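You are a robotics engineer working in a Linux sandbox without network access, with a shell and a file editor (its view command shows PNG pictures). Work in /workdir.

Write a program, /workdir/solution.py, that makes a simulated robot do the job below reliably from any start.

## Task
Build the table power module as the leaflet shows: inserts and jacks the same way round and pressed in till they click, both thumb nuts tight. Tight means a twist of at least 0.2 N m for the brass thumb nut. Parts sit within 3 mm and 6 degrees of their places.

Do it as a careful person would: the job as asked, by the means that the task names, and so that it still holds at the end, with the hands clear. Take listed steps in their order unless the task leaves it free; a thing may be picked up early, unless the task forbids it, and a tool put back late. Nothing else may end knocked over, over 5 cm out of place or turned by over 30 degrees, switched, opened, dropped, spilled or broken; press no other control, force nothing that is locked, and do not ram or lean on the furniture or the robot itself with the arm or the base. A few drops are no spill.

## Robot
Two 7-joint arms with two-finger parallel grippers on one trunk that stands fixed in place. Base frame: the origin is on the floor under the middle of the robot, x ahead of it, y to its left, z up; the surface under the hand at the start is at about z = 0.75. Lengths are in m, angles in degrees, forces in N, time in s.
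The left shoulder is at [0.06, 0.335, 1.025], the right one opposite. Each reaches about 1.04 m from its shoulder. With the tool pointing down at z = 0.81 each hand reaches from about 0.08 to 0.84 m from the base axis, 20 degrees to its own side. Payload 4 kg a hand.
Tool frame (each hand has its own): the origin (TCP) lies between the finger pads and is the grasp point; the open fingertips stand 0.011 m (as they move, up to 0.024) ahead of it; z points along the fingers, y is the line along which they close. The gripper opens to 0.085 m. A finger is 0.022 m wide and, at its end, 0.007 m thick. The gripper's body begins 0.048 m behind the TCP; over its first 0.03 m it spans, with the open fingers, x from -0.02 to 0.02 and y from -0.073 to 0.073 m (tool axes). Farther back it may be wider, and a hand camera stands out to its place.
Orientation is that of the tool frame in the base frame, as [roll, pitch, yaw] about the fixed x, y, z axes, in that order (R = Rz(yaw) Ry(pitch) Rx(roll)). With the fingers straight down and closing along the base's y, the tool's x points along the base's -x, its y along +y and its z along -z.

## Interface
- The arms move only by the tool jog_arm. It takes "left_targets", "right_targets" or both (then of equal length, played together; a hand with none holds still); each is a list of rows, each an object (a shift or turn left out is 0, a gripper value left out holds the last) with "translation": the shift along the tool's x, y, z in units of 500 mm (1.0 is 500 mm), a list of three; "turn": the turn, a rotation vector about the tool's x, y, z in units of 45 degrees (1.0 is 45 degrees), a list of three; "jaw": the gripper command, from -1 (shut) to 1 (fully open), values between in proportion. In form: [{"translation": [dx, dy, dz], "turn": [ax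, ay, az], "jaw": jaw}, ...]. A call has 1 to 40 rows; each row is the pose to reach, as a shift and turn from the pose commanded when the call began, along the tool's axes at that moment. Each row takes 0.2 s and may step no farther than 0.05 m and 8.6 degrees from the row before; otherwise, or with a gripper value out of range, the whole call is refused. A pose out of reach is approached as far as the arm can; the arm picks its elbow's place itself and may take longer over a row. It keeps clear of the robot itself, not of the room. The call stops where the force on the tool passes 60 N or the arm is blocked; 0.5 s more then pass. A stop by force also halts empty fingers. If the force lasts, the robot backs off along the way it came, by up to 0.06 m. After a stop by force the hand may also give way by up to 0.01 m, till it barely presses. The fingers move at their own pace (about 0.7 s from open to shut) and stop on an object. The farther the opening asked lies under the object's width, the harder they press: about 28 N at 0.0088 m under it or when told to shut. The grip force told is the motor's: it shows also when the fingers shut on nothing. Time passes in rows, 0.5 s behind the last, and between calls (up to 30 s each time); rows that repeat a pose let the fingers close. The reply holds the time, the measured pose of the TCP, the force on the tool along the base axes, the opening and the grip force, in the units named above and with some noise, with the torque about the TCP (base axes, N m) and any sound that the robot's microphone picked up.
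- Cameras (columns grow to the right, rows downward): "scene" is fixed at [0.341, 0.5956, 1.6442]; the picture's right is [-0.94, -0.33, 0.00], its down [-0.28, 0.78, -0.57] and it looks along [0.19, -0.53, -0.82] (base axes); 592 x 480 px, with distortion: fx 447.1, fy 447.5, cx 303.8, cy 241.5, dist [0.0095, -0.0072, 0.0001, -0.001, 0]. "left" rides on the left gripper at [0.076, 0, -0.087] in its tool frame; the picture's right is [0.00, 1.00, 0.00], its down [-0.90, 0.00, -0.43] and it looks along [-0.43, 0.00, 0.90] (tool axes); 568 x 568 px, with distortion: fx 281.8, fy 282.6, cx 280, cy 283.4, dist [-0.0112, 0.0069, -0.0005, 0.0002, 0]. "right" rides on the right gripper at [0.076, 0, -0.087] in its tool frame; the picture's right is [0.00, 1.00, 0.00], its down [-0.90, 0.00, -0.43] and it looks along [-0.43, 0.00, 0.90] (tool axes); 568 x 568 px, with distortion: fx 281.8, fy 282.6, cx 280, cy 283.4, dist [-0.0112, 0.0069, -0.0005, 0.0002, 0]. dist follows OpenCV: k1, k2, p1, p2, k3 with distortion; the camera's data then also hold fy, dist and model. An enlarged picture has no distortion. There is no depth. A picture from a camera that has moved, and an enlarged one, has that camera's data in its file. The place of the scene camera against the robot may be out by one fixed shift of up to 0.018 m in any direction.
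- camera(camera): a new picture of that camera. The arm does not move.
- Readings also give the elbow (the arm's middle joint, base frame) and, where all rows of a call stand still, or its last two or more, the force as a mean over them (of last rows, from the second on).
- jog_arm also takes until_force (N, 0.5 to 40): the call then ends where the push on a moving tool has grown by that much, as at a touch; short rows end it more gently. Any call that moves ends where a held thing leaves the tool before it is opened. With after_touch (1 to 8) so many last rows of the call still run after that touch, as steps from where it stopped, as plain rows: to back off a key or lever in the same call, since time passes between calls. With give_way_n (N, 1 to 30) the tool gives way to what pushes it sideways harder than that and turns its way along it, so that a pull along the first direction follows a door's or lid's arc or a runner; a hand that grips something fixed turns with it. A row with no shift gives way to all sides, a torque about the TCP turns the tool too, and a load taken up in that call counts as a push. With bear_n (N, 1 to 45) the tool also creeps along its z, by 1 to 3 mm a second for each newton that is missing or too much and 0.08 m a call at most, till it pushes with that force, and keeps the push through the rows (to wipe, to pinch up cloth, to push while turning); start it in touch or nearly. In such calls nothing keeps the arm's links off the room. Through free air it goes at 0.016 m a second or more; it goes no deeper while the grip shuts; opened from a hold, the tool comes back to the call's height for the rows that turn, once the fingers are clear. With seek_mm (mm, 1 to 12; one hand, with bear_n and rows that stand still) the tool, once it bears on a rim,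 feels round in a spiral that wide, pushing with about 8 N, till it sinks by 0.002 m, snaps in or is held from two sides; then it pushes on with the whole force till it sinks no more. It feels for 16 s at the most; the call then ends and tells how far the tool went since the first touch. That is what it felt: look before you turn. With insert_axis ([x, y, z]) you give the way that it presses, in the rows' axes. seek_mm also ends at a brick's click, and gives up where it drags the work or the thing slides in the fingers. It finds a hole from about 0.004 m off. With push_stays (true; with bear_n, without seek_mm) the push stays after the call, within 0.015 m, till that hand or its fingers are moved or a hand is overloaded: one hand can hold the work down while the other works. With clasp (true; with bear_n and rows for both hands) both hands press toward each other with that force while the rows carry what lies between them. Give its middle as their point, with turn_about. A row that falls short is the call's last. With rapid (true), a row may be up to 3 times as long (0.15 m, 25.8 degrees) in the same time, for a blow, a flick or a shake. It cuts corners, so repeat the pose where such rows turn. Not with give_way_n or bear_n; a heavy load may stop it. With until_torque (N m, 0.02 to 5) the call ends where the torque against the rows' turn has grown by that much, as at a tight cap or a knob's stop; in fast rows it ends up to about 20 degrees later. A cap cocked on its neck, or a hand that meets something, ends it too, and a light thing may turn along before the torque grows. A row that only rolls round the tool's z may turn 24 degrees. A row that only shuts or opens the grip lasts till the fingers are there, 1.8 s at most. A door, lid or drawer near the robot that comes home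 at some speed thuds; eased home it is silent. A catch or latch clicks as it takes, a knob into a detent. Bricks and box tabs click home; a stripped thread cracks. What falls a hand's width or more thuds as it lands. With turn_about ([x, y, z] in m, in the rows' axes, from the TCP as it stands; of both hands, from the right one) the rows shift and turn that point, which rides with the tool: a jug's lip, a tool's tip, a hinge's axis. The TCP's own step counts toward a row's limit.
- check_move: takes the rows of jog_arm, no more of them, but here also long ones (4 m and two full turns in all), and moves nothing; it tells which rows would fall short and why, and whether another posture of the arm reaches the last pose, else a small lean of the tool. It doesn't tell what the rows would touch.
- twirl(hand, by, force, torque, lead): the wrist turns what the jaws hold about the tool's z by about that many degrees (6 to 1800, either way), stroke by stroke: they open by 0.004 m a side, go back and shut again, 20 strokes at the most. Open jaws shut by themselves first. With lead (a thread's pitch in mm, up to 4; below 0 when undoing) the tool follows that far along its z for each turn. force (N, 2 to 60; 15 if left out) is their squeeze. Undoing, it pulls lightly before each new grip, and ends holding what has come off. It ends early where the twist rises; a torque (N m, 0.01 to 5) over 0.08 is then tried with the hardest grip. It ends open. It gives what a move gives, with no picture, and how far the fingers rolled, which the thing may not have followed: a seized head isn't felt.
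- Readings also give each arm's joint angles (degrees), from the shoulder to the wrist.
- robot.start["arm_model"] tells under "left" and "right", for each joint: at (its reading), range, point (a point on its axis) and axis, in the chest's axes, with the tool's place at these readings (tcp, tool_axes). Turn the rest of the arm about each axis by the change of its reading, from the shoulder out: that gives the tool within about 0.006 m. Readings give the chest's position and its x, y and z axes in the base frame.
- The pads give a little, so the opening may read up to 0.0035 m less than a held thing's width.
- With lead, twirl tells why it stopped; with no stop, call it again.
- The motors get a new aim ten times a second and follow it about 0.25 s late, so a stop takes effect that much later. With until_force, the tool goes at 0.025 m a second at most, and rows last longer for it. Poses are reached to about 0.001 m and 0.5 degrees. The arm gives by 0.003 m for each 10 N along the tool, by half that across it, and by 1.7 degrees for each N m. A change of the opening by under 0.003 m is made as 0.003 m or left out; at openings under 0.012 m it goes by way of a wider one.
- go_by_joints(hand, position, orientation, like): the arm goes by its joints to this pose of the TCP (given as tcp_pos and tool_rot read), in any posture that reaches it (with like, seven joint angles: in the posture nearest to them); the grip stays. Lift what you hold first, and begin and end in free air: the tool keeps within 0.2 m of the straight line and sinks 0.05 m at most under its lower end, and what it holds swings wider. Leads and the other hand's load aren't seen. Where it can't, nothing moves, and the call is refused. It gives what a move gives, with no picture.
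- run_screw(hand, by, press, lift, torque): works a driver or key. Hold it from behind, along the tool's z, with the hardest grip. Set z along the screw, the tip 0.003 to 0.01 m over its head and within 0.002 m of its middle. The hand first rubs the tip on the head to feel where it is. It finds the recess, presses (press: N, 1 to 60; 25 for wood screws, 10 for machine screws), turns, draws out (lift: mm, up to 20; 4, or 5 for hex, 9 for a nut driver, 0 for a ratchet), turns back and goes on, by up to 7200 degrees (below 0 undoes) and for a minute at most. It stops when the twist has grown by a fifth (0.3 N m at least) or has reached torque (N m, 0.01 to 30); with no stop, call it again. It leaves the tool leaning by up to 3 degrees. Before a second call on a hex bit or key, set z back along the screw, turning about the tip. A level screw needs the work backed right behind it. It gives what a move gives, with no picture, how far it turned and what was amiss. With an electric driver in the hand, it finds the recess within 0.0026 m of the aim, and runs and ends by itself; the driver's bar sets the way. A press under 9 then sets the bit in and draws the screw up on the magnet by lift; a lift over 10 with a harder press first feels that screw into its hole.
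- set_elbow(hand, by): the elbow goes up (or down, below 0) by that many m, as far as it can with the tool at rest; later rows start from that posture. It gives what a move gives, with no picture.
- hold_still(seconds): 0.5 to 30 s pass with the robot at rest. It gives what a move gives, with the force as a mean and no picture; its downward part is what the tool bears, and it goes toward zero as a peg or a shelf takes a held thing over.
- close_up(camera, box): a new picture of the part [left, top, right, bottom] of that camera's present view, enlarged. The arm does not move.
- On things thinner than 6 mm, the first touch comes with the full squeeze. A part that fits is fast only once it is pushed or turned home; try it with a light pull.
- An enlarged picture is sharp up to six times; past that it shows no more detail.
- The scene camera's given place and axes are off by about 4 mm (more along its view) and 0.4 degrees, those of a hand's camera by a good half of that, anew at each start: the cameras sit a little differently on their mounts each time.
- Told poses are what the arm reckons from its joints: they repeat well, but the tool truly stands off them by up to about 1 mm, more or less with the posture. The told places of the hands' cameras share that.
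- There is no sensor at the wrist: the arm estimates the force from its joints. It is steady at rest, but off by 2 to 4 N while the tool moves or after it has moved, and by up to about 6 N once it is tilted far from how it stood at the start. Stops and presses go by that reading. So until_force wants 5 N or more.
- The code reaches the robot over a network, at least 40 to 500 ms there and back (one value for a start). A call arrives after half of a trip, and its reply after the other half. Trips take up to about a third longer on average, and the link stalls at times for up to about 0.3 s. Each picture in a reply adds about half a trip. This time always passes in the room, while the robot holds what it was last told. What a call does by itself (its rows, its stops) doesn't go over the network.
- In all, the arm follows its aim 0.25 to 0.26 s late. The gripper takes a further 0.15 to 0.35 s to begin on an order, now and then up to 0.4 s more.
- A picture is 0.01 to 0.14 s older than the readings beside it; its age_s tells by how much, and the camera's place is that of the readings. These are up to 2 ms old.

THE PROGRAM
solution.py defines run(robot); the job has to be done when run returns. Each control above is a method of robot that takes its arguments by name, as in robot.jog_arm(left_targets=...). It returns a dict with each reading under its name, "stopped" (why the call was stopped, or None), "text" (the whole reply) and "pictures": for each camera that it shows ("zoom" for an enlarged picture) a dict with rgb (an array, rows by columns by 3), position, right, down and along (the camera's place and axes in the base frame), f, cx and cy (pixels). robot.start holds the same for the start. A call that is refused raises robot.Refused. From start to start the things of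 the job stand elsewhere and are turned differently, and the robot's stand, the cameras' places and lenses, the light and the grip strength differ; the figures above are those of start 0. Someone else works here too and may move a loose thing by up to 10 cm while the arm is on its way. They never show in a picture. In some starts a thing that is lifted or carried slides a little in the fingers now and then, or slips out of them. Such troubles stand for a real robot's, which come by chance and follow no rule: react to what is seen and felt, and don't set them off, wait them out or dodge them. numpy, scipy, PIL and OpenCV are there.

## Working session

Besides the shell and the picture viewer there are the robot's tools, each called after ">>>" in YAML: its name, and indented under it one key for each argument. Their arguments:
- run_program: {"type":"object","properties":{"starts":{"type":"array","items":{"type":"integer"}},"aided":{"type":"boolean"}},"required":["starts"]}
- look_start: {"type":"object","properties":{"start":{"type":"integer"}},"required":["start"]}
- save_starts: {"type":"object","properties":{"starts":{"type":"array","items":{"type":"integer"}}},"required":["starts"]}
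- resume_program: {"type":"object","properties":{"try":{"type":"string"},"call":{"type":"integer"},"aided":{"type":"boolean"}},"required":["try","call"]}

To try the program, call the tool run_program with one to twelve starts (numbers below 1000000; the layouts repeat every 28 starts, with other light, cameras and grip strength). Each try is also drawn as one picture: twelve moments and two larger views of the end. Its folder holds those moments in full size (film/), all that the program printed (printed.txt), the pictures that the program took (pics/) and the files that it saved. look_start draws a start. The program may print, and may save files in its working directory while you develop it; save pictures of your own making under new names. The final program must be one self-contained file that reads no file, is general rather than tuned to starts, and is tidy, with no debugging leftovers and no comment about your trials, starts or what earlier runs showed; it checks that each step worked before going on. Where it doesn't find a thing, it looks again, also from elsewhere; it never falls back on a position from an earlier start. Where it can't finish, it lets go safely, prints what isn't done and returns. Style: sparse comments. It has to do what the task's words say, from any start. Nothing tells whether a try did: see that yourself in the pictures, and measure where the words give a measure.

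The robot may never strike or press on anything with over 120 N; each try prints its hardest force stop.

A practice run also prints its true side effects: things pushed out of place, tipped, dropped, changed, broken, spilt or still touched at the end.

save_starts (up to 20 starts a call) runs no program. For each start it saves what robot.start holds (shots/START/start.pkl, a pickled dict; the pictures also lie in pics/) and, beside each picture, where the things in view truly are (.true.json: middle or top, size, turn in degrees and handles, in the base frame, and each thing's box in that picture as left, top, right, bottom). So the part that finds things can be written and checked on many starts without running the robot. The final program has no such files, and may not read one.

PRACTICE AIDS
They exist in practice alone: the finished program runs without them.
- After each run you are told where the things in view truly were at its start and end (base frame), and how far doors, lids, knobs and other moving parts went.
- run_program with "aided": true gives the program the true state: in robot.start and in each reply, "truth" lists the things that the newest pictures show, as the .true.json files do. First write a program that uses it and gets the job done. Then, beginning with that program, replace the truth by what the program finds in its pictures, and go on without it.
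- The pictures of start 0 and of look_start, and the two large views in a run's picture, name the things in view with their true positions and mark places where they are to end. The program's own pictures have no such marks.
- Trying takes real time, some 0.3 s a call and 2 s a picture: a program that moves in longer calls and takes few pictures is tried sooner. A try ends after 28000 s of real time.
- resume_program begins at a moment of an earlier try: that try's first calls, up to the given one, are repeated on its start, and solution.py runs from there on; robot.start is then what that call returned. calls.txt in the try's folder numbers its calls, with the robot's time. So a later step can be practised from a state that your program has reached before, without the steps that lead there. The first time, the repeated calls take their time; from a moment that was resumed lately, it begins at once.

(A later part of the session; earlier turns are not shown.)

```bash
cd /workdir && ls && wc -l src/*.py && cat src/g_job.py | head -420
```

```text
__pycache__
pics
runs
shots
solution.py
src
start0
tools
view
  151 src/a_geometry.py
  202 src/b_arm.py
  187 src/c_shapes.py
  210 src/d_vision.py
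  197 src/e_search.py
  223 src/f_plan.py
  605 src/g_job.py
 1775 total


# ---------------------------------------------------------------- looking

COLOURS = ('red', 'blue', 'yellow', 'green', 'grey')
LOOKOUTS = ((-0.06, 0.23), (-0.02, 0.04), (-0.24, 0.12), (-0.08, 0.42))


class Lost(Trouble):
    """The module is not where it was."""


class Missing(Trouble):
    """A part was not seen from anywhere."""


def facing_down(position, yaw=180, lean=0):
    return pose(position) @ turn(Y, -lean) @ turn(Z, yaw) @ DOWN


def convincing(fit, view, boxes, expected=False):
    """Whether a fit shows a part; less is asked where one was seen before, and glare may hide its colour."""
    if fit.shape is FRAME:
        return fit.body > (0.55 if expected else 0.7) and fit.evidence > 150
    share = cover(view, fit.shape, fit.pose, boxes) or 0
    if fit.shape in INSERTS:
        marked = fit.mark > 0.7 and fit.evidence > 80
        return fit.evidence > 35 and fit.body > (0.5 if expected or marked else 0.76) and (marked or share > 0.3)
    sharp = fit.body > 0.7 and fit.evidence > (25 if expected else 42)
    return (sharp and (expected or share > 0.12)) or (share > 0.5 and fit.evidence > (12 if expected else 22))


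def vanished(part, view, boxes):
    """Whether the view shows the part's place, but neither its colour nor its outline there."""
    share = cover(view, part.shape, part.pose, boxes)
    return share is not None and share < 0.3 and refine(part.shape, part.pose, [view], LEVEL, boxes=boxes).body < 0.5


class Watcher:
    """The link to the robot, and what its cameras tell about the scene."""

    def __init__(self, robot):
        self.robot, self.state = robot, robot.start
        self.arms = [Arm(self, 'left'), Arm(self, 'right')]
        self.scene, self.steps, self.clicks, self.pops = None, list(STEPS), 0, 0
        self.dismissed, self.searched = [], False

    def call(self, control, **arguments):
        try:
            reply = getattr(self.robot, control)(**arguments)
        except self.robot.Refused as refusal:
            raise Trouble(f'{control} was refused: {refusal}') from None
        sounds = ' '.join(line for line in reply['text'].splitlines() if line.startswith('heard'))
        self.clicks, self.pops = self.clicks + sounds.count('snap'), self.pops + sounds.count('pop')
        trace(self, control, arguments, reply)  # dbg
        return reply

    def act(self, control, **arguments):
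        self.state = self.call(control, **arguments)
        return self.state

    def park(self, arm):
        if not arm.parked:
            arm.move(arm.route(facing_down((0.36, 0.56 * arm.side, 1.0), 180 + 30 * arm.side)))
            arm.parked = True

    def make_way(self, arm):
        for other in self.arms:
            if other is not arm and other.load is None:
                self.park(other)

    def picture(self, arm):
        picture = self.call('camera', camera=arm.name)['pictures'][arm.name]
        return View(picture, arm.pose, arm.opening, arm.mount, arm.board_tint)

    def close_up(self, arm, view, point, size):
        """An enlarged picture of about that width round the point."""
        limits = np.array(view.rgb.shape[1::-1])
        slant = np.linalg.norm(point - view.eye) / (view.grain(point) * view.picture['f'])
        half = int(np.clip(size / 2 / view.grain(point) * slant, 47, limits.min() // 2 - 1))
        middle = np.clip(view.pixels(point), half, limits - half).astype(int)
        reply = self.call('close_up', camera=arm.name, box=[*(middle - half).tolist(), *(middle + half).tolist()])
        return View(reply['pictures']['zoom'], arm.pose, arm.opening, arm.mount, arm.board_tint)

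    def find_channel(self):
        """Both cameras look down on the table; returns the channel's pose and their views."""
        for x, y in ((0.56, 0.05), (0.46, 0.0), (0.60, -0.08), (0.58, 0.16)):
            for arm in self.arms:
                arm.by_joints(arm.leaned(facing_down((x, y + 0.25 * arm.side, 1.12), lean=9)))
            views = [self.picture(arm) for arm in self.arms]
            for arm, view in zip(self.arms, views):
                arm.board_tint = view.board = board_chroma(view.rgb)
            board = None if any(view.board is None for view in views) else find_board(views)
            if board is not None:
                module = self.scene.module if self.scene else CHANNEL
                fit = best(refine(module, T @ inverse(BOARD_PLACE), views, LEVEL, reaches=(8, 5, 3, 2))
                           for T in (board, board @ turn(Z, 180)))
                note(self, 'channel', fit.pose[:3, 3] / MM, rotation_vector(fit.pose), fit.body)  # dbg
                if fit.body > 0.3:
                    return fit.pose, views
        raise Trouble('the board with the channel was not found')

    def calibrate(self, arm, first_view):
        scene, views = self.scene, [first_view]
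        middle = scene.channel[:3, 3]
        for yaw in (180 + 90 * arm.side, 180, 180 - 90 * arm.side):
            arm.travel(arm.leaned(facing_down(middle + (-0.04 * (yaw == 180), 0.06 * arm.side, 0.134), yaw)))
            views.append(self.picture(arm))
            views.append(self.close_up(arm, views[-1], middle + 0.12 * arm.side * Y, 0.16))
        arm.mount, scene.channel = find_mount(views, scene.channel, scene.board)
        note(self, 'cal', arm.name, arm.mount[:3, 3] / MM, rotation_vector(arm.mount), scene.channel[:3, 3] / MM, np.array([Fit(CHANNEL, scene.channel, [v]).body for v in views]))  # dbg

    def register(self, views, boxes):
        """Where the module stands as these views show it."""
        scene, boxes = self.scene, boxes + self.scene.things()

        def fitted(shift, *reaches):
            return refine(scene.module, shifted(scene.channel, shift * MM * Y), views, (0.02, 0.02, 3e-4, 0.01, 0.01, 2),
                          reaches=(*reaches, 3, 2, 1.3, 0.8, 0.6), boxes=boxes)

        fit = fitted(0, 4)
        if fit.body < 0.55 or fit.mark < 0.5:
            note(self, 'register first', fit.body, fit.mark)  # dbg
            fit = best([fit] + [fitted(shift, 12, 8, 5) for shift in range(-30, 31, 10)])
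        note(self, 'register', fit.pose[:3, 3] / MM, rotation_vector(fit.pose)[2], round(fit.body, 2), round(fit.mark, 2))  # dbg
        if fit.body < 0.42:
            raise Lost('the channel was not seen where it was')
        scene.channel = levelled(CHANNEL, shifted(fit.pose, Z * (scene.channel[2, 3] - fit.pose[2, 3])))
        return fit.pose

    def wanted(self, colour):
        """The small parts of that colour that are still to be fitted."""
        return [shape for shape, _ in self.steps if shape.colour == colour and shape is not FRAME]

    def examine(self, arm, view, colour, point, earlier=None, radius=0.022):
        """Looks closely at a place and notes the part that is there, if any."""
        scene, shapes = self.scene, list(dict.fromkeys(self.wanted(colour) + ([earlier.shape] if earlier else [])))
        boxes = scene.solids()
        close = self.close_up(arm, view, point, 2 * radius + (0.05 if shapes[0] in INSERTS else 0.02))
        fit = locate(shapes, close, point, boxes, radius)
        if earlier:
            fit = best([fit, polish(earlier.shape, earlier.pose, [close], boxes.near(point, 0.14))])
        same = earlier and np.linalg.norm(earlier.position - fit.pose[:3, 3]) < 0.015
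        note(self, 'examine', fit.shape.name, fit.pose[:3, 3] / MM, 'tilt %.0f' % between(fit.pose[:3, 2], Z), 'body %.2f mark %.2f ev %.0f' % (fit.body, fit.mark, fit.evidence), cover(close, fit.shape, fit.pose, boxes))  # dbg
        keep(self, close, fit.shape, fit.pose)  # dbg
        if not convincing(fit, close, boxes, same) or scene.taken(fit.shape, fit.pose[:3, 3]):
            note(self, '  rejected')  # dbg
            return None
        scene.loose.append(Part.seen(fit, close, boxes, earlier if same else None))
        note(self, '  is', scene.loose[-1].shape.name, [round(g[0]) for g in scene.loose[-1].guesses[:3]]) if not scene.loose[-1].sure or scene.loose[-1].shape is not fit.shape else 0  # dbg
        return scene.loose[-1]

    def examine_frame(self, view, earlier=None):
        scene = self.scene
        boxes = scene.solids().grown(MM)
        for expected in (True, False) if earlier else (False,):
            T = earlier.pose if expected else find_frame(view, scene.channel[:3, 3], boxes).pose
            fit = rested(refine(FRAME, T, [view], FRAME_PLAY, T[:3, :3], boxes=boxes), [view], scene.solids())
            note(self, 'frame', fit.pose[:3, 3] / MM, rotation_vector(fit.pose), round(fit.body, 2), round(fit.evidence))  # dbg
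            keep(self, view, FRAME, fit.pose)  # dbg
            if convincing(fit, view, boxes, expected):
                scene.loose.append(Part([(0, FRAME, fit.pose)], earlier.looks + 1 if expected else 0))
                return scene.loose[-1]
        return None

    def observe(self, arm, view, focus=None, margin=0.12):
        """Brings the loose parts up to date from the view; returns the focus as it is now seen."""
        scene = self.scene
        around, reach = (focus.position, 0.17) if focus else (view.eye, 0.5)
        for part in list(scene.loose):
            if part is focus or vanished(part, view, scene.solids(part)):
                scene.loose.remove(part)
                note(self, 'gone', part.shape.name) if part is not focus else 0  # dbg
        if focus and focus.shape is FRAME:
            focus = self.examine_frame(view, focus)
        elif focus:
            focus = self.examine(arm, view, focus.shape.colour, focus.position, focus)
        if reach > 0.3 and self.lacking(FRAME):
            self.examine_frame(view)
        cell = 3 * MM
        points = grid(around * (1, 1, 0) + TABLE * Z, int(reach / cell), cell)
        near = np.all(np.abs(apply(inverse(scene.board), points))[..., :2] < BOARD.half[:2] + margin, -1)
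        for colour in filter(self.wanted, COLOURS):
            shape = self.wanted(colour)[0]
            for point in patches(view, shape, points, near, cell, scene.explained(shape)):
                point = view.onto(point, BOARD_TOP + shape.half.min())
                known = scene.things().grown(4 * MM).hide(point[None], view.eye)[0]
                tried = any(other == colour and np.linalg.norm(point - p) < 0.025 for other, p in self.dismissed)
                if not (known or tried or self.examine(arm, view, colour, point)):
                    self.dismissed.append((colour, point))
        return focus

    def look_out(self, arm, x, y, margin=0.12):
        place = self.scene.board[:3, 3] * (1, 1, 0) + (x, y * arm.side, 1.12)
        arm.travel(arm.leaned(facing_down(place, lean=9)), OPEN)
        view, self.dismissed = self.picture(arm), []
        self.observe(arm, view, margin=margin)
        return view

    def candidates(self, shape):
        """The loose parts that are of that kind or, failing those, may be."""
        return [part for part in self.scene.loose if part.shape is shape] \
            or [part for part in self.scene.loose if part.belief(shape) >= -CERTAIN]

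    def lacking(self, shape):
        """Whether fewer parts of that size are known than are still to be fitted."""
        return sum(np.all(part.shape.half == shape.half) for part in self.scene.loose) \
            < sum(np.all(other.half == shape.half) for other, _ in self.steps)

    def find(self, shape):
        """The candidates for a step; looks round, ever more widely, while a part is missing."""
        arms = sorted(self.arms, key=lambda arm: arm.parked)
        for (x, y), arm in itertools.product(LOOKOUTS, arms):
            if self.candidates(shape) and (self.searched or not self.lacking(shape)):
                break
            view = self.look_out(arm, x, y, 0.12 if (x, y) in LOOKOUTS[:2] else 0.25)
            if shape in INSERTS and self.wanted('grey') and (x, y) == LOOKOUTS[1]:
                # A grey insert that lies on the channel does not stand out by its colour.
                for along in (0, 0.05, 0.1, 0.15):
                    point = self.scene.channel[:3, 3] + (0, (along + 0.02) * arm.side, 0.02)
                    if self.lacking(shape):
                        self.examine(arm, view, 'grey', point, radius=0.04)
        self.searched = True
        if not self.candidates(shape):
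            raise Missing(f'the {shape.name} was not found')
        return self.candidates(shape)

    def other_view(self, part):
        """An arm and a pose from which to see the part, with the camera far from where it is now."""
        options, obstacles = [], self.scene.obstacles()
        for arm, yaw, back in itertools.product(self.arms, range(45, 316, 45), (0, 0.06, 0.12)):
            T = arm.leaned(facing_down(part.position + (-back, 0, 0.15), yaw))
            if np.isfinite(arm.strain(T)) and hand_boxes(OPEN).moved(T).clearance(obstacles) > 0.01:
                away = min(np.linalg.norm((T - arm.pose)[:3, 0]), 1.5) * (not arm.parked)
                options.append((away - between(T[:3, 2], -Z) / 20 - arm.strain(T) - 30 * back, arm, T))
        if not options:
            raise Trouble(f'the {part.shape.name} is out of reach')
        return max(options, key=lambda o: o[0])[1:]


# ---------------------------------------------------------------- the job

STROKE, LEAD = 180, 0.5 * MM
NUT_OPEN = 0.036


def feed(shape):
    """Heights over its place at which a part meets the rim, has surely passed it, and comes to rest unpressed."""
    return {FRAME: (0.028, 0.008, 0), NUT: (0.016, 0.011, 0.006)}.get(
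        shape, (0.026, 0.014, 0.002) if shape in INSERTS else (0.016, 0.008, 0.002))


def row(roll=0.0, sink=0.0, opening=None):
    """A row that rolls the tool about its axis and moves it along that."""
    jaw = {} if opening is None else {'jaw': 2 * opening / OPEN - 1}
    return {'turn': [0, 0, roll / 45], 'translation': [0, 0, sink / 0.5], **jaw}


class Job(Watcher):
    offered = False

    def choose(self, shape, goals):
        """The part to deal with next and the best move for it, if there is one."""
        scene, parts = self.scene, self.find(shape)
        for part in scene.on_module():
            return part, next_move(scene, self.arms, part, goals if part in parts else None)
        plans = [plan for plan in (next_move(scene, self.arms, part, goals) for part in parts) if plan]
        if not plans and parts[0].looks:
            others = sorted(scene.loose, key=lambda part: part.boxes.clearance(parts[0].boxes))
            others = [part for part in others if part not in parts and part.boxes.clearance(parts[0].boxes) < 0.06]
            plans = itertools.islice(filter(None, (next_move(scene, self.arms, part, None) for part in others)), 1)
        plan = min(plans, key=lambda plan: plan.cost, default=None)
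        return plan.part if plan else parts[0], plan

    def approach(self, shape, goals):
        """Brings a hand over a part and returns a plan that was made from a close look at it."""
        fresh = None
        for _ in range(9):
            part, plan = self.choose(shape, goals)
            if plan and not (part.shape in INSERTS and not part.sure and part.looks == 1):
                arm, tool = plan.arm, part.pose @ plan.grasp
                hover = arm.leaned(shifted(tool, 0.10 * upwards(tool)))
                if part is fresh and np.all(np.array(apart(arm.pose, hover)) < (0.03, 25)):
                    note(self, 'plan', part.shape.name, arm.name, 'final' if plan.final else plan.target[:3, 3] / MM, 'tilts %.0f %.0f' % tuple(between((T @ plan.grasp)[:3, 2], -Z) for T in (part.pose, plan.target)), 'cost %.1f' % plan.cost, plan.opening - plan.width, arm.joints(tool)[0].round())  # dbg
                    return plan
            else:
                note(self, 'other view', part.shape.name, plan is not None)  # dbg
                arm, hover = self.other_view(part)
            arm.travel(hover, max(0.05, plan.opening) if plan else OPEN)
            fresh = self.observe(arm, self.picture(arm), part)
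        raise Trouble(f'no way was found to take the {shape.name}')

    def take(self, plan):
        arm, part = plan.arm, plan.part
        tool = part.pose @ plan.grasp
        way = upwards(tool)
        arm.move([shifted(tool, (LIFT + 0.01) * way)], plan.opening)
        self.scene.loose.remove(part)
        if not arm.creep([shifted(tool, LIFT * way), tool]):
            raise Trouble(f'the fingers met something beside the {part.shape.name}')
        tool = arm.pose
        arm.grip(0)
        note(self, 'grip', arm.opening, plan.width, (inverse(part.pose @ plan.grasp) @ arm.pose)[:3, 3] / MM, arm.reading('grip_force'))  # dbg
        if not -0.004 < arm.opening - plan.width < 0.003:
            self.let_go(arm, 0.012)
            raise Trouble(f'the {part.shape.name} was missed')
        held = inverse(plan.grasp)
        held[[0, 2], 3] = (inverse(tool) @ part.pose)[[0, 2], 3]
        arm.load, arm.width = Part([(0, part.shape, held)]), arm.opening

    def carry(self, arm, tool):
        """Takes the load to a place over that pose of the tool."""
        arm.travel(arm.leaned(shifted(tool, max(CARRY - tool[2, 3], 0.06) * Z)))
        arm.check_load()

    def let_go(self, arm, slack=0.008):
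        arm.relax()
        arm.grip(min(arm.opening + slack, OPEN))
        arm.load = None
        arm.move([arm.leaned(shifted(arm.pose, 0.05 * upwards(arm.pose)), REACH)])

    def put_down(self, arm, target):
        tool = target @ inverse(arm.load.pose)
        self.carry(arm, tool)
        arm.move([shifted(tool, 0.03 * Z)])
        arm.creep([shifted(tool, -0.5 * MM * Z)], limit=6, step=0.004)
        arm.check_load()
        placed = arm.pose @ arm.load.pose
        note(self, 'put', placed[:3, 3] / MM, (placed - target)[:3, 3] / MM, arm.force)  # dbg
        self.let_go(arm, 0.012)
        return placed

    def measure_load(self, arm, views):
        """Fits the load, taking it to have slid in the fingers only where the pictures clearly say so."""
        shape, axes, expected = arm.load.shape, arm.pose[:3, :3], arm.pose @ arm.load.pose
        firm = refine(shape, expected, views, (0.0007, 0.001, 0.0007, 0.01, 0.02, 0.02), axes)
        starts = [shifted(turned(expected, turn(axes[:, 1], pitch)), slide * axes[:, 2])
                  for pitch, slide in ((0, 0), (10, 0.002), (-10, 0.002), (0, 0.005))]
        slid = best(refine(shape, T, views, (0.01, 0.001, 0.01, 0.01, 20, 0.02), axes, (5, 3, 2, 1.3, 0.8, 0.6))
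                    for T in starts)
        for f in (firm, slid):  # dbg
            note(self, 'held', axes.T @ (f.pose - expected)[:3, 3] / MM, axes.T @ rotation_vector(f.pose @ inverse(expected)), 'body %.2f mark %.2f ev %.0f' % (f.body, f.mark, f.evidence))  # dbg
        fit = slid if slid.evidence > 1.12 * firm.evidence + 2 else firm
        keep(self, views[-1], shape, fit.pose)  # dbg
        if fit.evidence > 10:
            arm.load.pose = inverse(arm.pose) @ fit.pose
        if fit.evidence <= 10 or apart(fit.pose, expected)[1] > 14:
            raise Trouble(f'the {shape.name} has shifted in the fingers')
        others = [] if shape in (NUT, FRAME) else QUARTERS
        if any(Fit(shape, fit.pose @ quarter, views).evidence > fit.evidence + 8 for quarter in others):
            raise Trouble(f'the {shape.name} is the wrong way round in the hand')

    def aim(self, arm, place):
        """Looks at the load and at the module; returns the pose of the tool that puts the load in its place."""
        scene, load = self.scene, arm.load
        self.carry(arm, scene.channel @ place @ inverse(load.pose))
        view, middle = self.picture(arm), (arm.pose @ load.pose)[:3, 3]
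        if load.shape is FRAME:
            return self.sight_frame(arm, view) @ place @ inverse(load.pose)
        views = [view, self.close_up(arm, view, (scene.channel @ place)[:3, 3], 0.15)]
        self.measure_load(arm, [self.close_up(arm, view, middle, 2.2 * np.linalg.norm(load.shape.half) + 0.01)])
        channel = self.register(views, load.shape.boxes.moved(arm.pose @ load.pose).grown(2 * MM))
        keep(self, views[1], scene.module, channel)  # dbg
        return channel @ place @ inverse(load.pose)

    def sight_frame(self, arm, own_view):
        """The hand's own camera cannot see the frame's ends, so the other hand's camera helps."""
        helper, expected = self.arms[arm.side > 0], arm.pose @ arm.load.pose
        end = expected[:3, 3] + STUD * MM * helper.side * Y
        place = end * (1, 1, 0) + (-0.03, 0.11 * helper.side, 0.96)
        helper.travel(helper.leaned(facing_down(place, 180 + 90 * helper.side)), OPEN)
        view = self.picture(helper)
        views = [view, self.close_up(helper, view, end - 0.02 * Z, 0.16)]
        self.park(helper)
        frame = FRAME.boxes.moved(expected).grown(4 * MM)
        hand = hand_boxes(arm.opening).moved(arm.pose).grown(5 * MM)
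        theirs, own = self.register(views, frame + hand), self.register([own_view], frame)
        for view in views:
            view.camera, view.hand = own @ inverse(theirs) @ view.camera, view.hand + hand
        self.measure_load(arm, [own_view] + views)
        return own

    def lower(self, arm, place):
        """Feeds the load over the rim, down to where it catches."""
        rim, passed, catch = feed(arm.load.shape)
        for _ in range(3):
            tool = self.aim(arm, place)
            arm.move([shifted(tool, (rim + 0.007) * Z)])
            arm.creep([shifted(tool, (rim + 0.005) * Z), shifted(tool, (catch - MM) * Z)], step=0.0025)
            note(self, 'lowered', (arm.pose - tool)[:3, 3] / MM, rotation_vector(arm.pose @ inverse(tool)), arm.force)  # dbg
            arm.check_load()
            if arm.pose[2, 3] - tool[2, 3] > passed:
                arm.bear(10, 5, seek_mm=4)
                note(self, 'sought', (arm.pose - tool)[:3, 3] / MM, arm.force)  # dbg
                arm.relax()
                arm.check_load()
            if arm.pose[2, 3] - tool[2, 3] < passed:
                return
        raise Trouble(f'the {arm.load.shape.name} does not go on')

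    def press(self, arm, forces):
        """Pushes down harder and harder until there is a click."""
        clicks = self.clicks
        for force in forces:
            if self.clicks == clicks:
                arm.bear(force, 8)
                note(self, 'pressed', arm.pose[:3, 3] / MM, arm.force, self.clicks - clicks)  # dbg
        arm.relax()
        return self.clicks > clicks

    def holds_fast(self, arm):
        """A light pull."""
        before = arm.pose[2, 3]
        arm.rise(0.005)
        fast = arm.pose[2, 3] - before < 0.0015
        note(self, 'pull', (arm.pose[2, 3] - before) / MM, arm.force)  # dbg
        arm.rise(-0.005)
        return fast

    def bring(self, shape, place):
```

```bash
cd /workdir && sed -n 420,610p src/g_job.py
```

```text
    def bring(self, shape, place):
        """Takes a part to its place, if need be by way of a rest, and lets go; tells whether it is known to be fast."""
        yaws, snaps = {FRAME: (0, 180), NUT: range(0, 360, 30)}.get(shape, (0,)), shape not in (FRAME, NUT)
        for _ in range(7):
            channel = self.scene.channel
            plan = self.approach(shape, np.array([channel @ place @ turn(Z, yaw) for yaw in yaws]))
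            arm = plan.arm
            self.take(plan)
            if shape is not FRAME and apart(plan.part.pose, channel @ place)[0] < 0.008 and self.holds_fast(arm):
                self.offered = True
                self.let_go(arm, 0.007)
                return snaps
            if plan.final:
                self.offered = True
                self.lower(arm, inverse(channel) @ plan.target)
                clicked = snaps and self.press(arm, (28, 36))
                self.let_go(arm, 0.007)
                return clicked
            placed = self.put_down(arm, plan.target)
            self.scene.loose.append(plan.part.moved(placed @ inverse(plan.part.pose)))
        raise Trouble(f'the {shape.name} could not be turned the right way')

    def inspect(self, arm, shape, place):
        """Looks at a place; the part's pose and its height above the place, or None if it does not sit there."""
        scene, catch = self.scene, feed(shape)[2]
        goal = scene.channel @ place
        offset = (-0.03, 0, 0.23) if shape is FRAME else (0.02, 0, 0.085 - place[2, 3])
        arm.travel(arm.leaned(facing_down(goal[:3, 3] + offset)), 0.06)
        view = self.picture(arm)
        ends = (STUD * MM, -STUD * MM) if shape is FRAME else (0,)
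        views = [self.close_up(arm, view, apply(goal, end * Y), 0.1) for end in ends]
        goal = self.register([view] + views, shape.boxes.moved(shifted(goal, catch / 2 * Z)).grown(catch / 2 + MM)) @ place
        boxes = scene.module.boxes.moved(goal @ inverse(place)).grown(-MM)
        fit = best(refine(shape, shifted(goal, height * Z), views, (2e-4, 2e-4, 0.01, 0.3, 0.3, 0.3), boxes=boxes)
                   for height in np.arange(0, catch + MM, 0.002))
        offset = apply(inverse(goal) @ fit.pose, np.outer(ends, Y)) - np.outer(ends, Y)
        note(self, 'inspect', shape.name, offset.ravel() / MM, 'body %.2f mark %.2f ev %.0f' % (fit.body, fit.mark, fit.evidence), cover(views[0], shape, fit.pose, boxes))  # dbg
        keep(self, views[0], shape, fit.pose)  # dbg
        seen = convincing(fit, view, boxes, True) if shape is NUT else fit.body > 0.5 and fit.mark > 0.5
        near = np.all(np.abs(offset - catch / 2 * Z) < catch / 2 * Z + 0.003)
        return (fit.pose, offset[0, 2]) if seen and near else None

    def nearer_arm(self, point):
        return min(self.arms, key=lambda arm: np.linalg.norm(point - arm.shoulder) + 0.02 * arm.parked)

    def secure(self, shape, place):
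        """Checks a part that was left at its place and makes it fast; tells whether it now is."""
        arm = self.nearer_arm((self.scene.channel @ place)[:3, 3])
        sitting = self.inspect(arm, shape, place)
        if sitting is None:
            self.offered = False
            return False
        if shape is FRAME:
            return True
        if shape is NUT:
            tight = self.screw_down(arm, *sitting)
            sitting = self.inspect(arm, shape, place)
            return tight and sitting is not None and sitting[1] < 0.002
        if self.push_home(arm, shape, sitting[0]):
            return True
        self.scene.loose.append(Part([(0, shape, sitting[0])]))
        self.offered = False
        return False

    def push_home(self, arm, shape, T):
        """Presses on the part's top with the fingertips, on an insert to either side of a rocker."""
        opening = 0.03 if shape in INSERTS else 0.0
        tool = arm.leaned(facing_down(T[:3, 3] + (shape.half[2] + tip_ahead(opening)) * Z))
        arm.travel(shifted(tool, 0.015 * Z), opening)
        arm.creep([shifted(tool, -MM * Z)], step=0.0025)
        clicked = self.press(arm, (32, 44))
        arm.move([arm.leaned(shifted(arm.pose, 0.05 * Z), REACH)])
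        return clicked

    def screw_down(self, arm, T, height):
        """Turns the nut in half turns, by its upper rim so as to pass over the jack; tells whether it got tight."""
        tool = arm.leaned(facing_down(T[:3, 3] + (tip_ahead(0.026) + 1.5 * MM) * Z), REACH - 0.005)
        tool = arm.with_roll(tool[:3, 3], tool[:3, 2], -STROKE / 2 * arm.side)
        arm.travel(arm.leaned(shifted(tool, 0.025 * Z), REACH), NUT_OPEN)
        if not arm.creep([tool]):
            raise Trouble('the fingers met something beside the thumb nut')
        arm.grip(0)
        strokes, tight = max(round(height / LEAD), 0), False
        for stroke in range(strokes + 7):
            if abs(arm.opening - 0.0255) > 0.002:
                self.let_go(arm, 0.008)
                raise Trouble('the thumb nut was missed on its stud')
            last = STROKE - 32 * (stroke > strokes)
            arm.jog([row(angle, 2 * LEAD * angle / last) for angle in np.linspace(0, last, 9)[1:]])
            note(self, 'stroke', stroke, (arm.pose - T)[:3, 3] / MM, arm.reading('joint angles')[6], arm.opening, arm.force, arm.reading('torque')[2], round(arm.elbow_swing()))  # dbg
            tight = stroke > strokes and self.resists(arm)
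            if tight:
                break
            again = -LEAD if stroke < strokes else -2 * LEAD
            arm.jog([row(opening=NUT_OPEN)] + [row(angle, -0.01) for angle in np.linspace(0, -STROKE, 9)]
                    + [row(-STROKE, again)] * 2 + [row(-STROKE, again, 0)])
        self.let_go(arm, 0.01)
        return tight

    def resists(self, arm):
        """Twists on in steps over a flute of the nut, then opens; tells whether the twist was well over the least."""
        twists = []
        for _ in range(8):
            arm.jog([row(4)])
            twists.append(arm.reading('torque')[2])
        arm.jog([{}] * 2, NUT_OPEN)
        note(self, 'twists', np.array(twists), arm.reading('torque')[2])  # dbg
        return np.sort(twists)[-2] - arm.reading('torque')[2] > 0.22

    def set_aside(self, arm):
        part = Part([(0, arm.load.shape, arm.pose @ arm.load.pose)])
        targets = rest_poses(self.scene, part, levelled(part.shape, part.pose)[2, :3])
        if not len(targets):
            raise Trouble(f'there is no free place for the {part.shape.name}')
        tools = targets @ inverse(arm.load.pose)
        placed = self.put_down(arm, targets[np.argmin(arm.strain(tools) + arm.detour(tools))])
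        self.scene.loose.append(Part([(0, part.shape, placed)]))
        self.offered = False

    def free_hands(self):
        """Puts down what a hand still holds and lifts the hands off the work."""
        for arm in self.arms:
            try:
                arm.relax()
                if arm.load is not None:
                    arm.grip(0)
                    arm.check_load()
                    self.set_aside(arm)
            except Trouble as trouble:
                print(f'While freeing the {arm.name} hand: {trouble}')
                note(self, 'FREE', trouble)  # dbg
            if arm.load is not None:
                arm.creep([shifted(arm.pose, (TABLE + 0.02 - arm.pose[2, 3]) * Z)])
            if arm.pose[2, 3] < CARRY - 0.01 or arm.load is not None:
                self.let_go(arm, 0.007)

    def step(self, shape, place):
        """Fits one part, trying again after a trouble."""
        self.offered, patience = False, 8
        while patience > 0:
            try:
                if self.offered and self.secure(shape, place):
                    return
                if not self.offered and (self.bring(shape, place) or self.secure(shape, place)):
                    return
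                patience -= 1
            except Trouble as trouble:
                print(f'Trying again: {trouble}')
                note(self, 'TROUBLE', trouble)  # dbg
                patience -= 4 if isinstance(trouble, Missing) else 1
                self.free_hands()
                if isinstance(trouble, Lost):
                    self.scene.channel = self.find_channel()[0]
            self.searched = False
        raise Trouble(f'the {shape.name} could not be fitted')

    def press_again(self):
        """After the sound of a catch letting go, presses on what was fitted until that has clicked back."""
        for shape, place in reversed(self.scene.built):
            if self.pops > 0 and shape not in (FRAME, NUT):
                T = self.scene.channel @ place
                self.pops -= self.push_home(self.nearer_arm(T[:3, 3]), shape, T)
        self.pops = 0

    def work(self):
        channel, views = self.find_channel()
        self.scene = Scene(channel)
        for arm, view in zip(self.arms, views):
            self.calibrate(arm, view)
            self.look_out(arm, *LOOKOUTS[0])
        while self.steps:
            self.step(*self.steps[0])
            note(self, 'DONE', self.steps[0][0].name)  # dbg
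            self.scene.add(*self.steps.pop(0))
            self.press_again()


def run(robot):
    job = Job(robot)
    for stage in (job.work, job.free_hands, *(functools.partial(job.park, arm) for arm in job.arms)):
        try:
            stage()
        except Trouble as trouble:
            print(f'Stopped: {trouble}')
    print('Not done: ' + ', '.join(shape.name for shape, _ in job.steps) if job.steps else 'The module is built.')
    finish(job)  # dbg
```

```bash
cd /workdir && cat src/b_arm.py; cat tools/lg.sh
```

```text
# ---------------------------------------------------------------- arms

UPPER_ARM, FOREARM, HAND = 0.4208, 0.3143, 0.3095
REACH = 0.726
OPEN = 0.085
CARRY = TABLE + 0.145


def tip_ahead(opening):
    """How far the fingertips stand ahead of the TCP."""
    return np.sqrt(0.0575 ** 2 - (opening / 2 - 0.0055) ** 2) - 0.033


class Trouble(Exception):
    """A step went wrong; the scene has to be looked at again."""


class Arm:
    def __init__(self, job, name):
        self.job, self.name = job, name
        self.side = 1 if name == 'left' else -1
        self.shoulder = np.array(job.state['chest position']) + [0.06, 0.335 * self.side, 0]
        self.mount, self.board_tint = np.eye(4), None
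        self.parked, self.load, self.width, self.idle = False, None, 0.0, 0.0

    def reading(self, key):
        return np.array(self.job.state[f'{self.name}_{key}'], float)

    @property
    def pose(self):
        return pose(self.reading('tcp_pos'), Rotation.from_euler('xyz', self.reading('tool_rot'), degrees=True).as_matrix())

    @property
    def opening(self):
        return float(self.reading('grip_width'))

    @property
    def force(self):
        return self.reading('ft_force')

    def links(self, position, z):
        """Directions of upper arm and forearm with the elbow up, the elbow's axis and the wrist's distance."""
        wrist = position - HAND * z - self.shoulder
        span = np.linalg.norm(wrist, axis=-1, keepdims=True)
        out = wrist / span
        up = unit(Z - out[..., 2:] * out)
        along = np.clip((UPPER_ARM ** 2 - FOREARM ** 2 + span ** 2) / (2 * span), -UPPER_ARM, UPPER_ARM)
        elbow = along * out + np.sqrt(UPPER_ARM ** 2 - along ** 2) * up
        return elbow / UPPER_ARM, unit(wrist - elbow), np.cross(up, out), span[..., 0]

    def joints(self, T):
        """Joint angles for tool poses with the elbow up, and the distance from shoulder to wrist."""
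        z = T[..., :3, 2]
        upper, fore, hinge, span = self.links(T[..., :3, 3], z)
        wrist_hinge = unit(np.cross(fore, z))
        angles = [-self.side * angle_about(Z, Y, hinge), angle_about(hinge, Z, upper), 0 * span, between(upper, fore),
                  self.side * angle_about(fore, hinge, wrist_hinge), between(fore, z),
                  self.side * angle_about(z, wrist_hinge, -T[..., :3, 1])]
        return np.stack(angles, -1), span

    def strain(self, T):
        """0 for a comfortable pose, growing towards the arm's limits and infinite beyond them."""
        q, span = self.joints(T)
        q = np.moveaxis(np.abs(q), -1, 0)
        across = -self.side * (T[..., 1, 3] - HAND * T[..., 1, 2])
        used = np.stack([(span - 0.695) / (REACH - 0.695), (0.42 - span) / 0.09, (q[4] - 75) / 40,
                         (q[5] - 105) / 9, (40 - q[5]) / 20, (q[6] - 130) / 32, (across - 0.15) / 0.13])
        return np.where(used.max(0) > 1, np.inf, np.sum(np.maximum(used, 0) ** 2, 0))

    def detour(self, T):
        """A small cost for poses that are far from the hand's present one."""
        here = self.pose
        agreement = np.einsum('...ij,ij', T[..., :3, :3], here[:3, :3])
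        return np.linalg.norm(T[..., :2, 3] - here[:2, 3], axis=-1) * 2 + 0.3 * np.sqrt(np.maximum(3 - agreement, 0))

    def leaned(self, T, reach=REACH - 0.008):
        """T, leaned outwards as far as the reach demands."""
        out = unit((T[:3, 3] - self.shoulder) * [1, 1, 0])
        for _ in range(120):
            if self.joints(T)[1] <= reach:
                break
            T = turned(T, turn(np.cross(out, Z), 0.5))
        return T

    def with_roll(self, position, z, roll):
        fore = self.links(position, z)[1]
        y = -turn(z, self.side * roll)[:3, :3] @ unit(np.cross(fore, z))
        return pose(position, np.stack([np.cross(y, z), y, z], 1))

    def send(self, path, opening=None, **options):
        """One call through the poses of path, given as steps from where the tool is."""
        back = inverse(self.pose)
        rows = [{'translation': ((back @ T)[:3, 3] / 0.5).tolist(), 'turn': (rotation_vector(back @ T) / 45).tolist()}
                for T in path]
        return self.jog(rows, opening, **options)

    def jog(self, rows, opening=None, **options):
        if opening is not None:
            rows = [dict(row, jaw=float(np.clip(2 * opening / OPEN - 1, -1, 1))) for row in rows]
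        self.parked = False
        return self.job.act('jog_arm', **{f'{self.name}_targets': rows}, **options)

    def follow(self, corners, opening=None, step=0.045, **options):
        """Runs through the corners at an even pace, easing in and out, in as few calls as may be."""
        corners = [self.pose] + list(corners)
        gaps = np.array([apart(a, b) for a, b in zip(corners, corners[1:])])
        marks = np.concatenate([[0], np.cumsum(np.maximum(gaps[:, 0] / step, gaps[:, 1] / 7.0) + 1e-6)])
        count = int(np.ceil(marks[-1]))
        paces = np.ones(count) if count < 3 else np.concatenate([[0.5], np.ones(count - 1), [0.5]])
        path = []
        for mark in np.cumsum(paces) / paces.sum() * marks[-1]:
            i = min(np.searchsorted(marks, mark, 'right'), len(corners) - 1)
            path.append(blend(corners[i - 1], corners[i], (mark - marks[i - 1]) / (marks[i] - marks[i - 1])))
        while path:
            here = self.pose
            count = len(list(itertools.takewhile(lambda T: apart(here, T)[1] < 95, path[:40])))
            reply = self.send(path[:count], opening, **options)
            if reply['stopped']:
                break
            if count < len(path) and np.any(np.array(apart(self.pose, path[count - 1])) > (0.004, 1.2)):
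                raise Trouble(f'the {self.name} arm fell short')
            path = path[count:]
        return reply

    def move(self, corners, opening=None, step=0.045):
        """A move through free air that has to arrive."""
        reply = self.follow(corners, opening, step)
        if reply['stopped']:
            raise Trouble(f'the {self.name} arm was stopped: {reply["stopped"]}')
        if np.any(np.array(apart(self.pose, corners[-1])) > (0.008, 3)):
            raise Trouble(f'the {self.name} arm fell short')

    def creep(self, corners, opening=None, limit=8, step=0.005):
        """A slow move that ends at a touch; tells whether it arrived."""
        for _ in range(3):
            before = self.pose
            reply = self.follow(corners, opening, step, until_force=limit)
            if not reply['stopped'] or apart(self.pose, corners[-1])[0] < 1.5 * MM:
                return True
            if apart(self.pose, before)[0] < 2 * MM:
                break
            corners = corners[-1:]
        return False

    def rise(self, height, opening=None):
        return self.send([shifted(self.pose, height * Z)], opening)

    def grip(self, opening):
        self.jog([{}], opening)

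    def check_load(self):
        if self.opening < self.width - 0.005:
            name, self.load = self.load.shape.name, None
            raise Trouble(f'the {name} slipped out')

    def bear(self, force, rows, **options):
        """Pushes straight down with that force."""
        self.jog([{}] * rows, bear_n=force, insert_axis=(-self.pose[2, :3]).tolist(), **options)

    def relax(self):
        """Takes back a push, so that nothing jumps when the fingers open."""
        for _ in range(4):
            push = self.force[2] - self.idle
            if push < 3.5:
                return
            self.rise(min(push / 1500, 0.025))

    def route(self, goal, height=CARRY):
        """Corners that lead up, across with the wrist rolling the way that it can, and down to the goal."""
        start = self.pose
        if np.all(np.array(apart(start, goal)) < (0.02, 12)):
            return [goal]
        a, b = (self.leaned(shifted(T, Z * max(height - T[2, 3], 0)), REACH if T[2, 3] >= height else REACH - 0.008)
                for T in (start, goal))
        actual = self.reading('joint angles')[6]
        first, last = actual + wrap(self.joints(a)[0][6] - actual), self.joints(b)[0][6]
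        across = []
        for share in np.linspace(0, 1, 25)[1:-1]:
            T = self.with_roll(a[:3, 3] + share * (b[:3, 3] - a[:3, 3]), unit(a[:3, 2] + share * (b[:3, 2] - a[:3, 2])),
                               first + share * (last - first))
            across.append(self.leaned(T, REACH))
        return [a] + across + [b, goal]

    def travel(self, goal, opening=None, height=CARRY):
        self.job.make_way(self)
        self.move(self.route(goal, height), opening)
        if abs(self.elbow_swing()) > 35:
            self.job.act('set_elbow', hand=self.name, by=0.3)
        self.idle = self.force[2]

    def elbow_swing(self):
        """How far the elbow stands from its highest place, as an angle about the line from shoulder to wrist."""
        T = self.pose
        out = unit(T[:3, 3] - HAND * T[:3, 2] - self.shoulder)
        return angle_about(out, Z, self.reading('elbow') - self.shoulder)

    def by_joints(self, T):
        self.parked = False
        self.job.act('go_by_joints', hand=self.name, position=T[:3, 3].tolist(), like=self.joints(T)[0].tolist(),
                     orientation=Rotation.from_matrix(T[:3, :3]).as_euler('xyz', degrees=True).tolist())
#!/bin/bash
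# lg.sh run from to  (robot seconds)
awk -v a=${2:-0} -v b=${3:-99999} '$1>=a && $1<=b' /workdir/runs/$1*/log.txt | sed -E 's/ +/ /g; s/\[ /[/g; s/ insert//; s/np.float64//g' | cut -c1-${4:-150}
```

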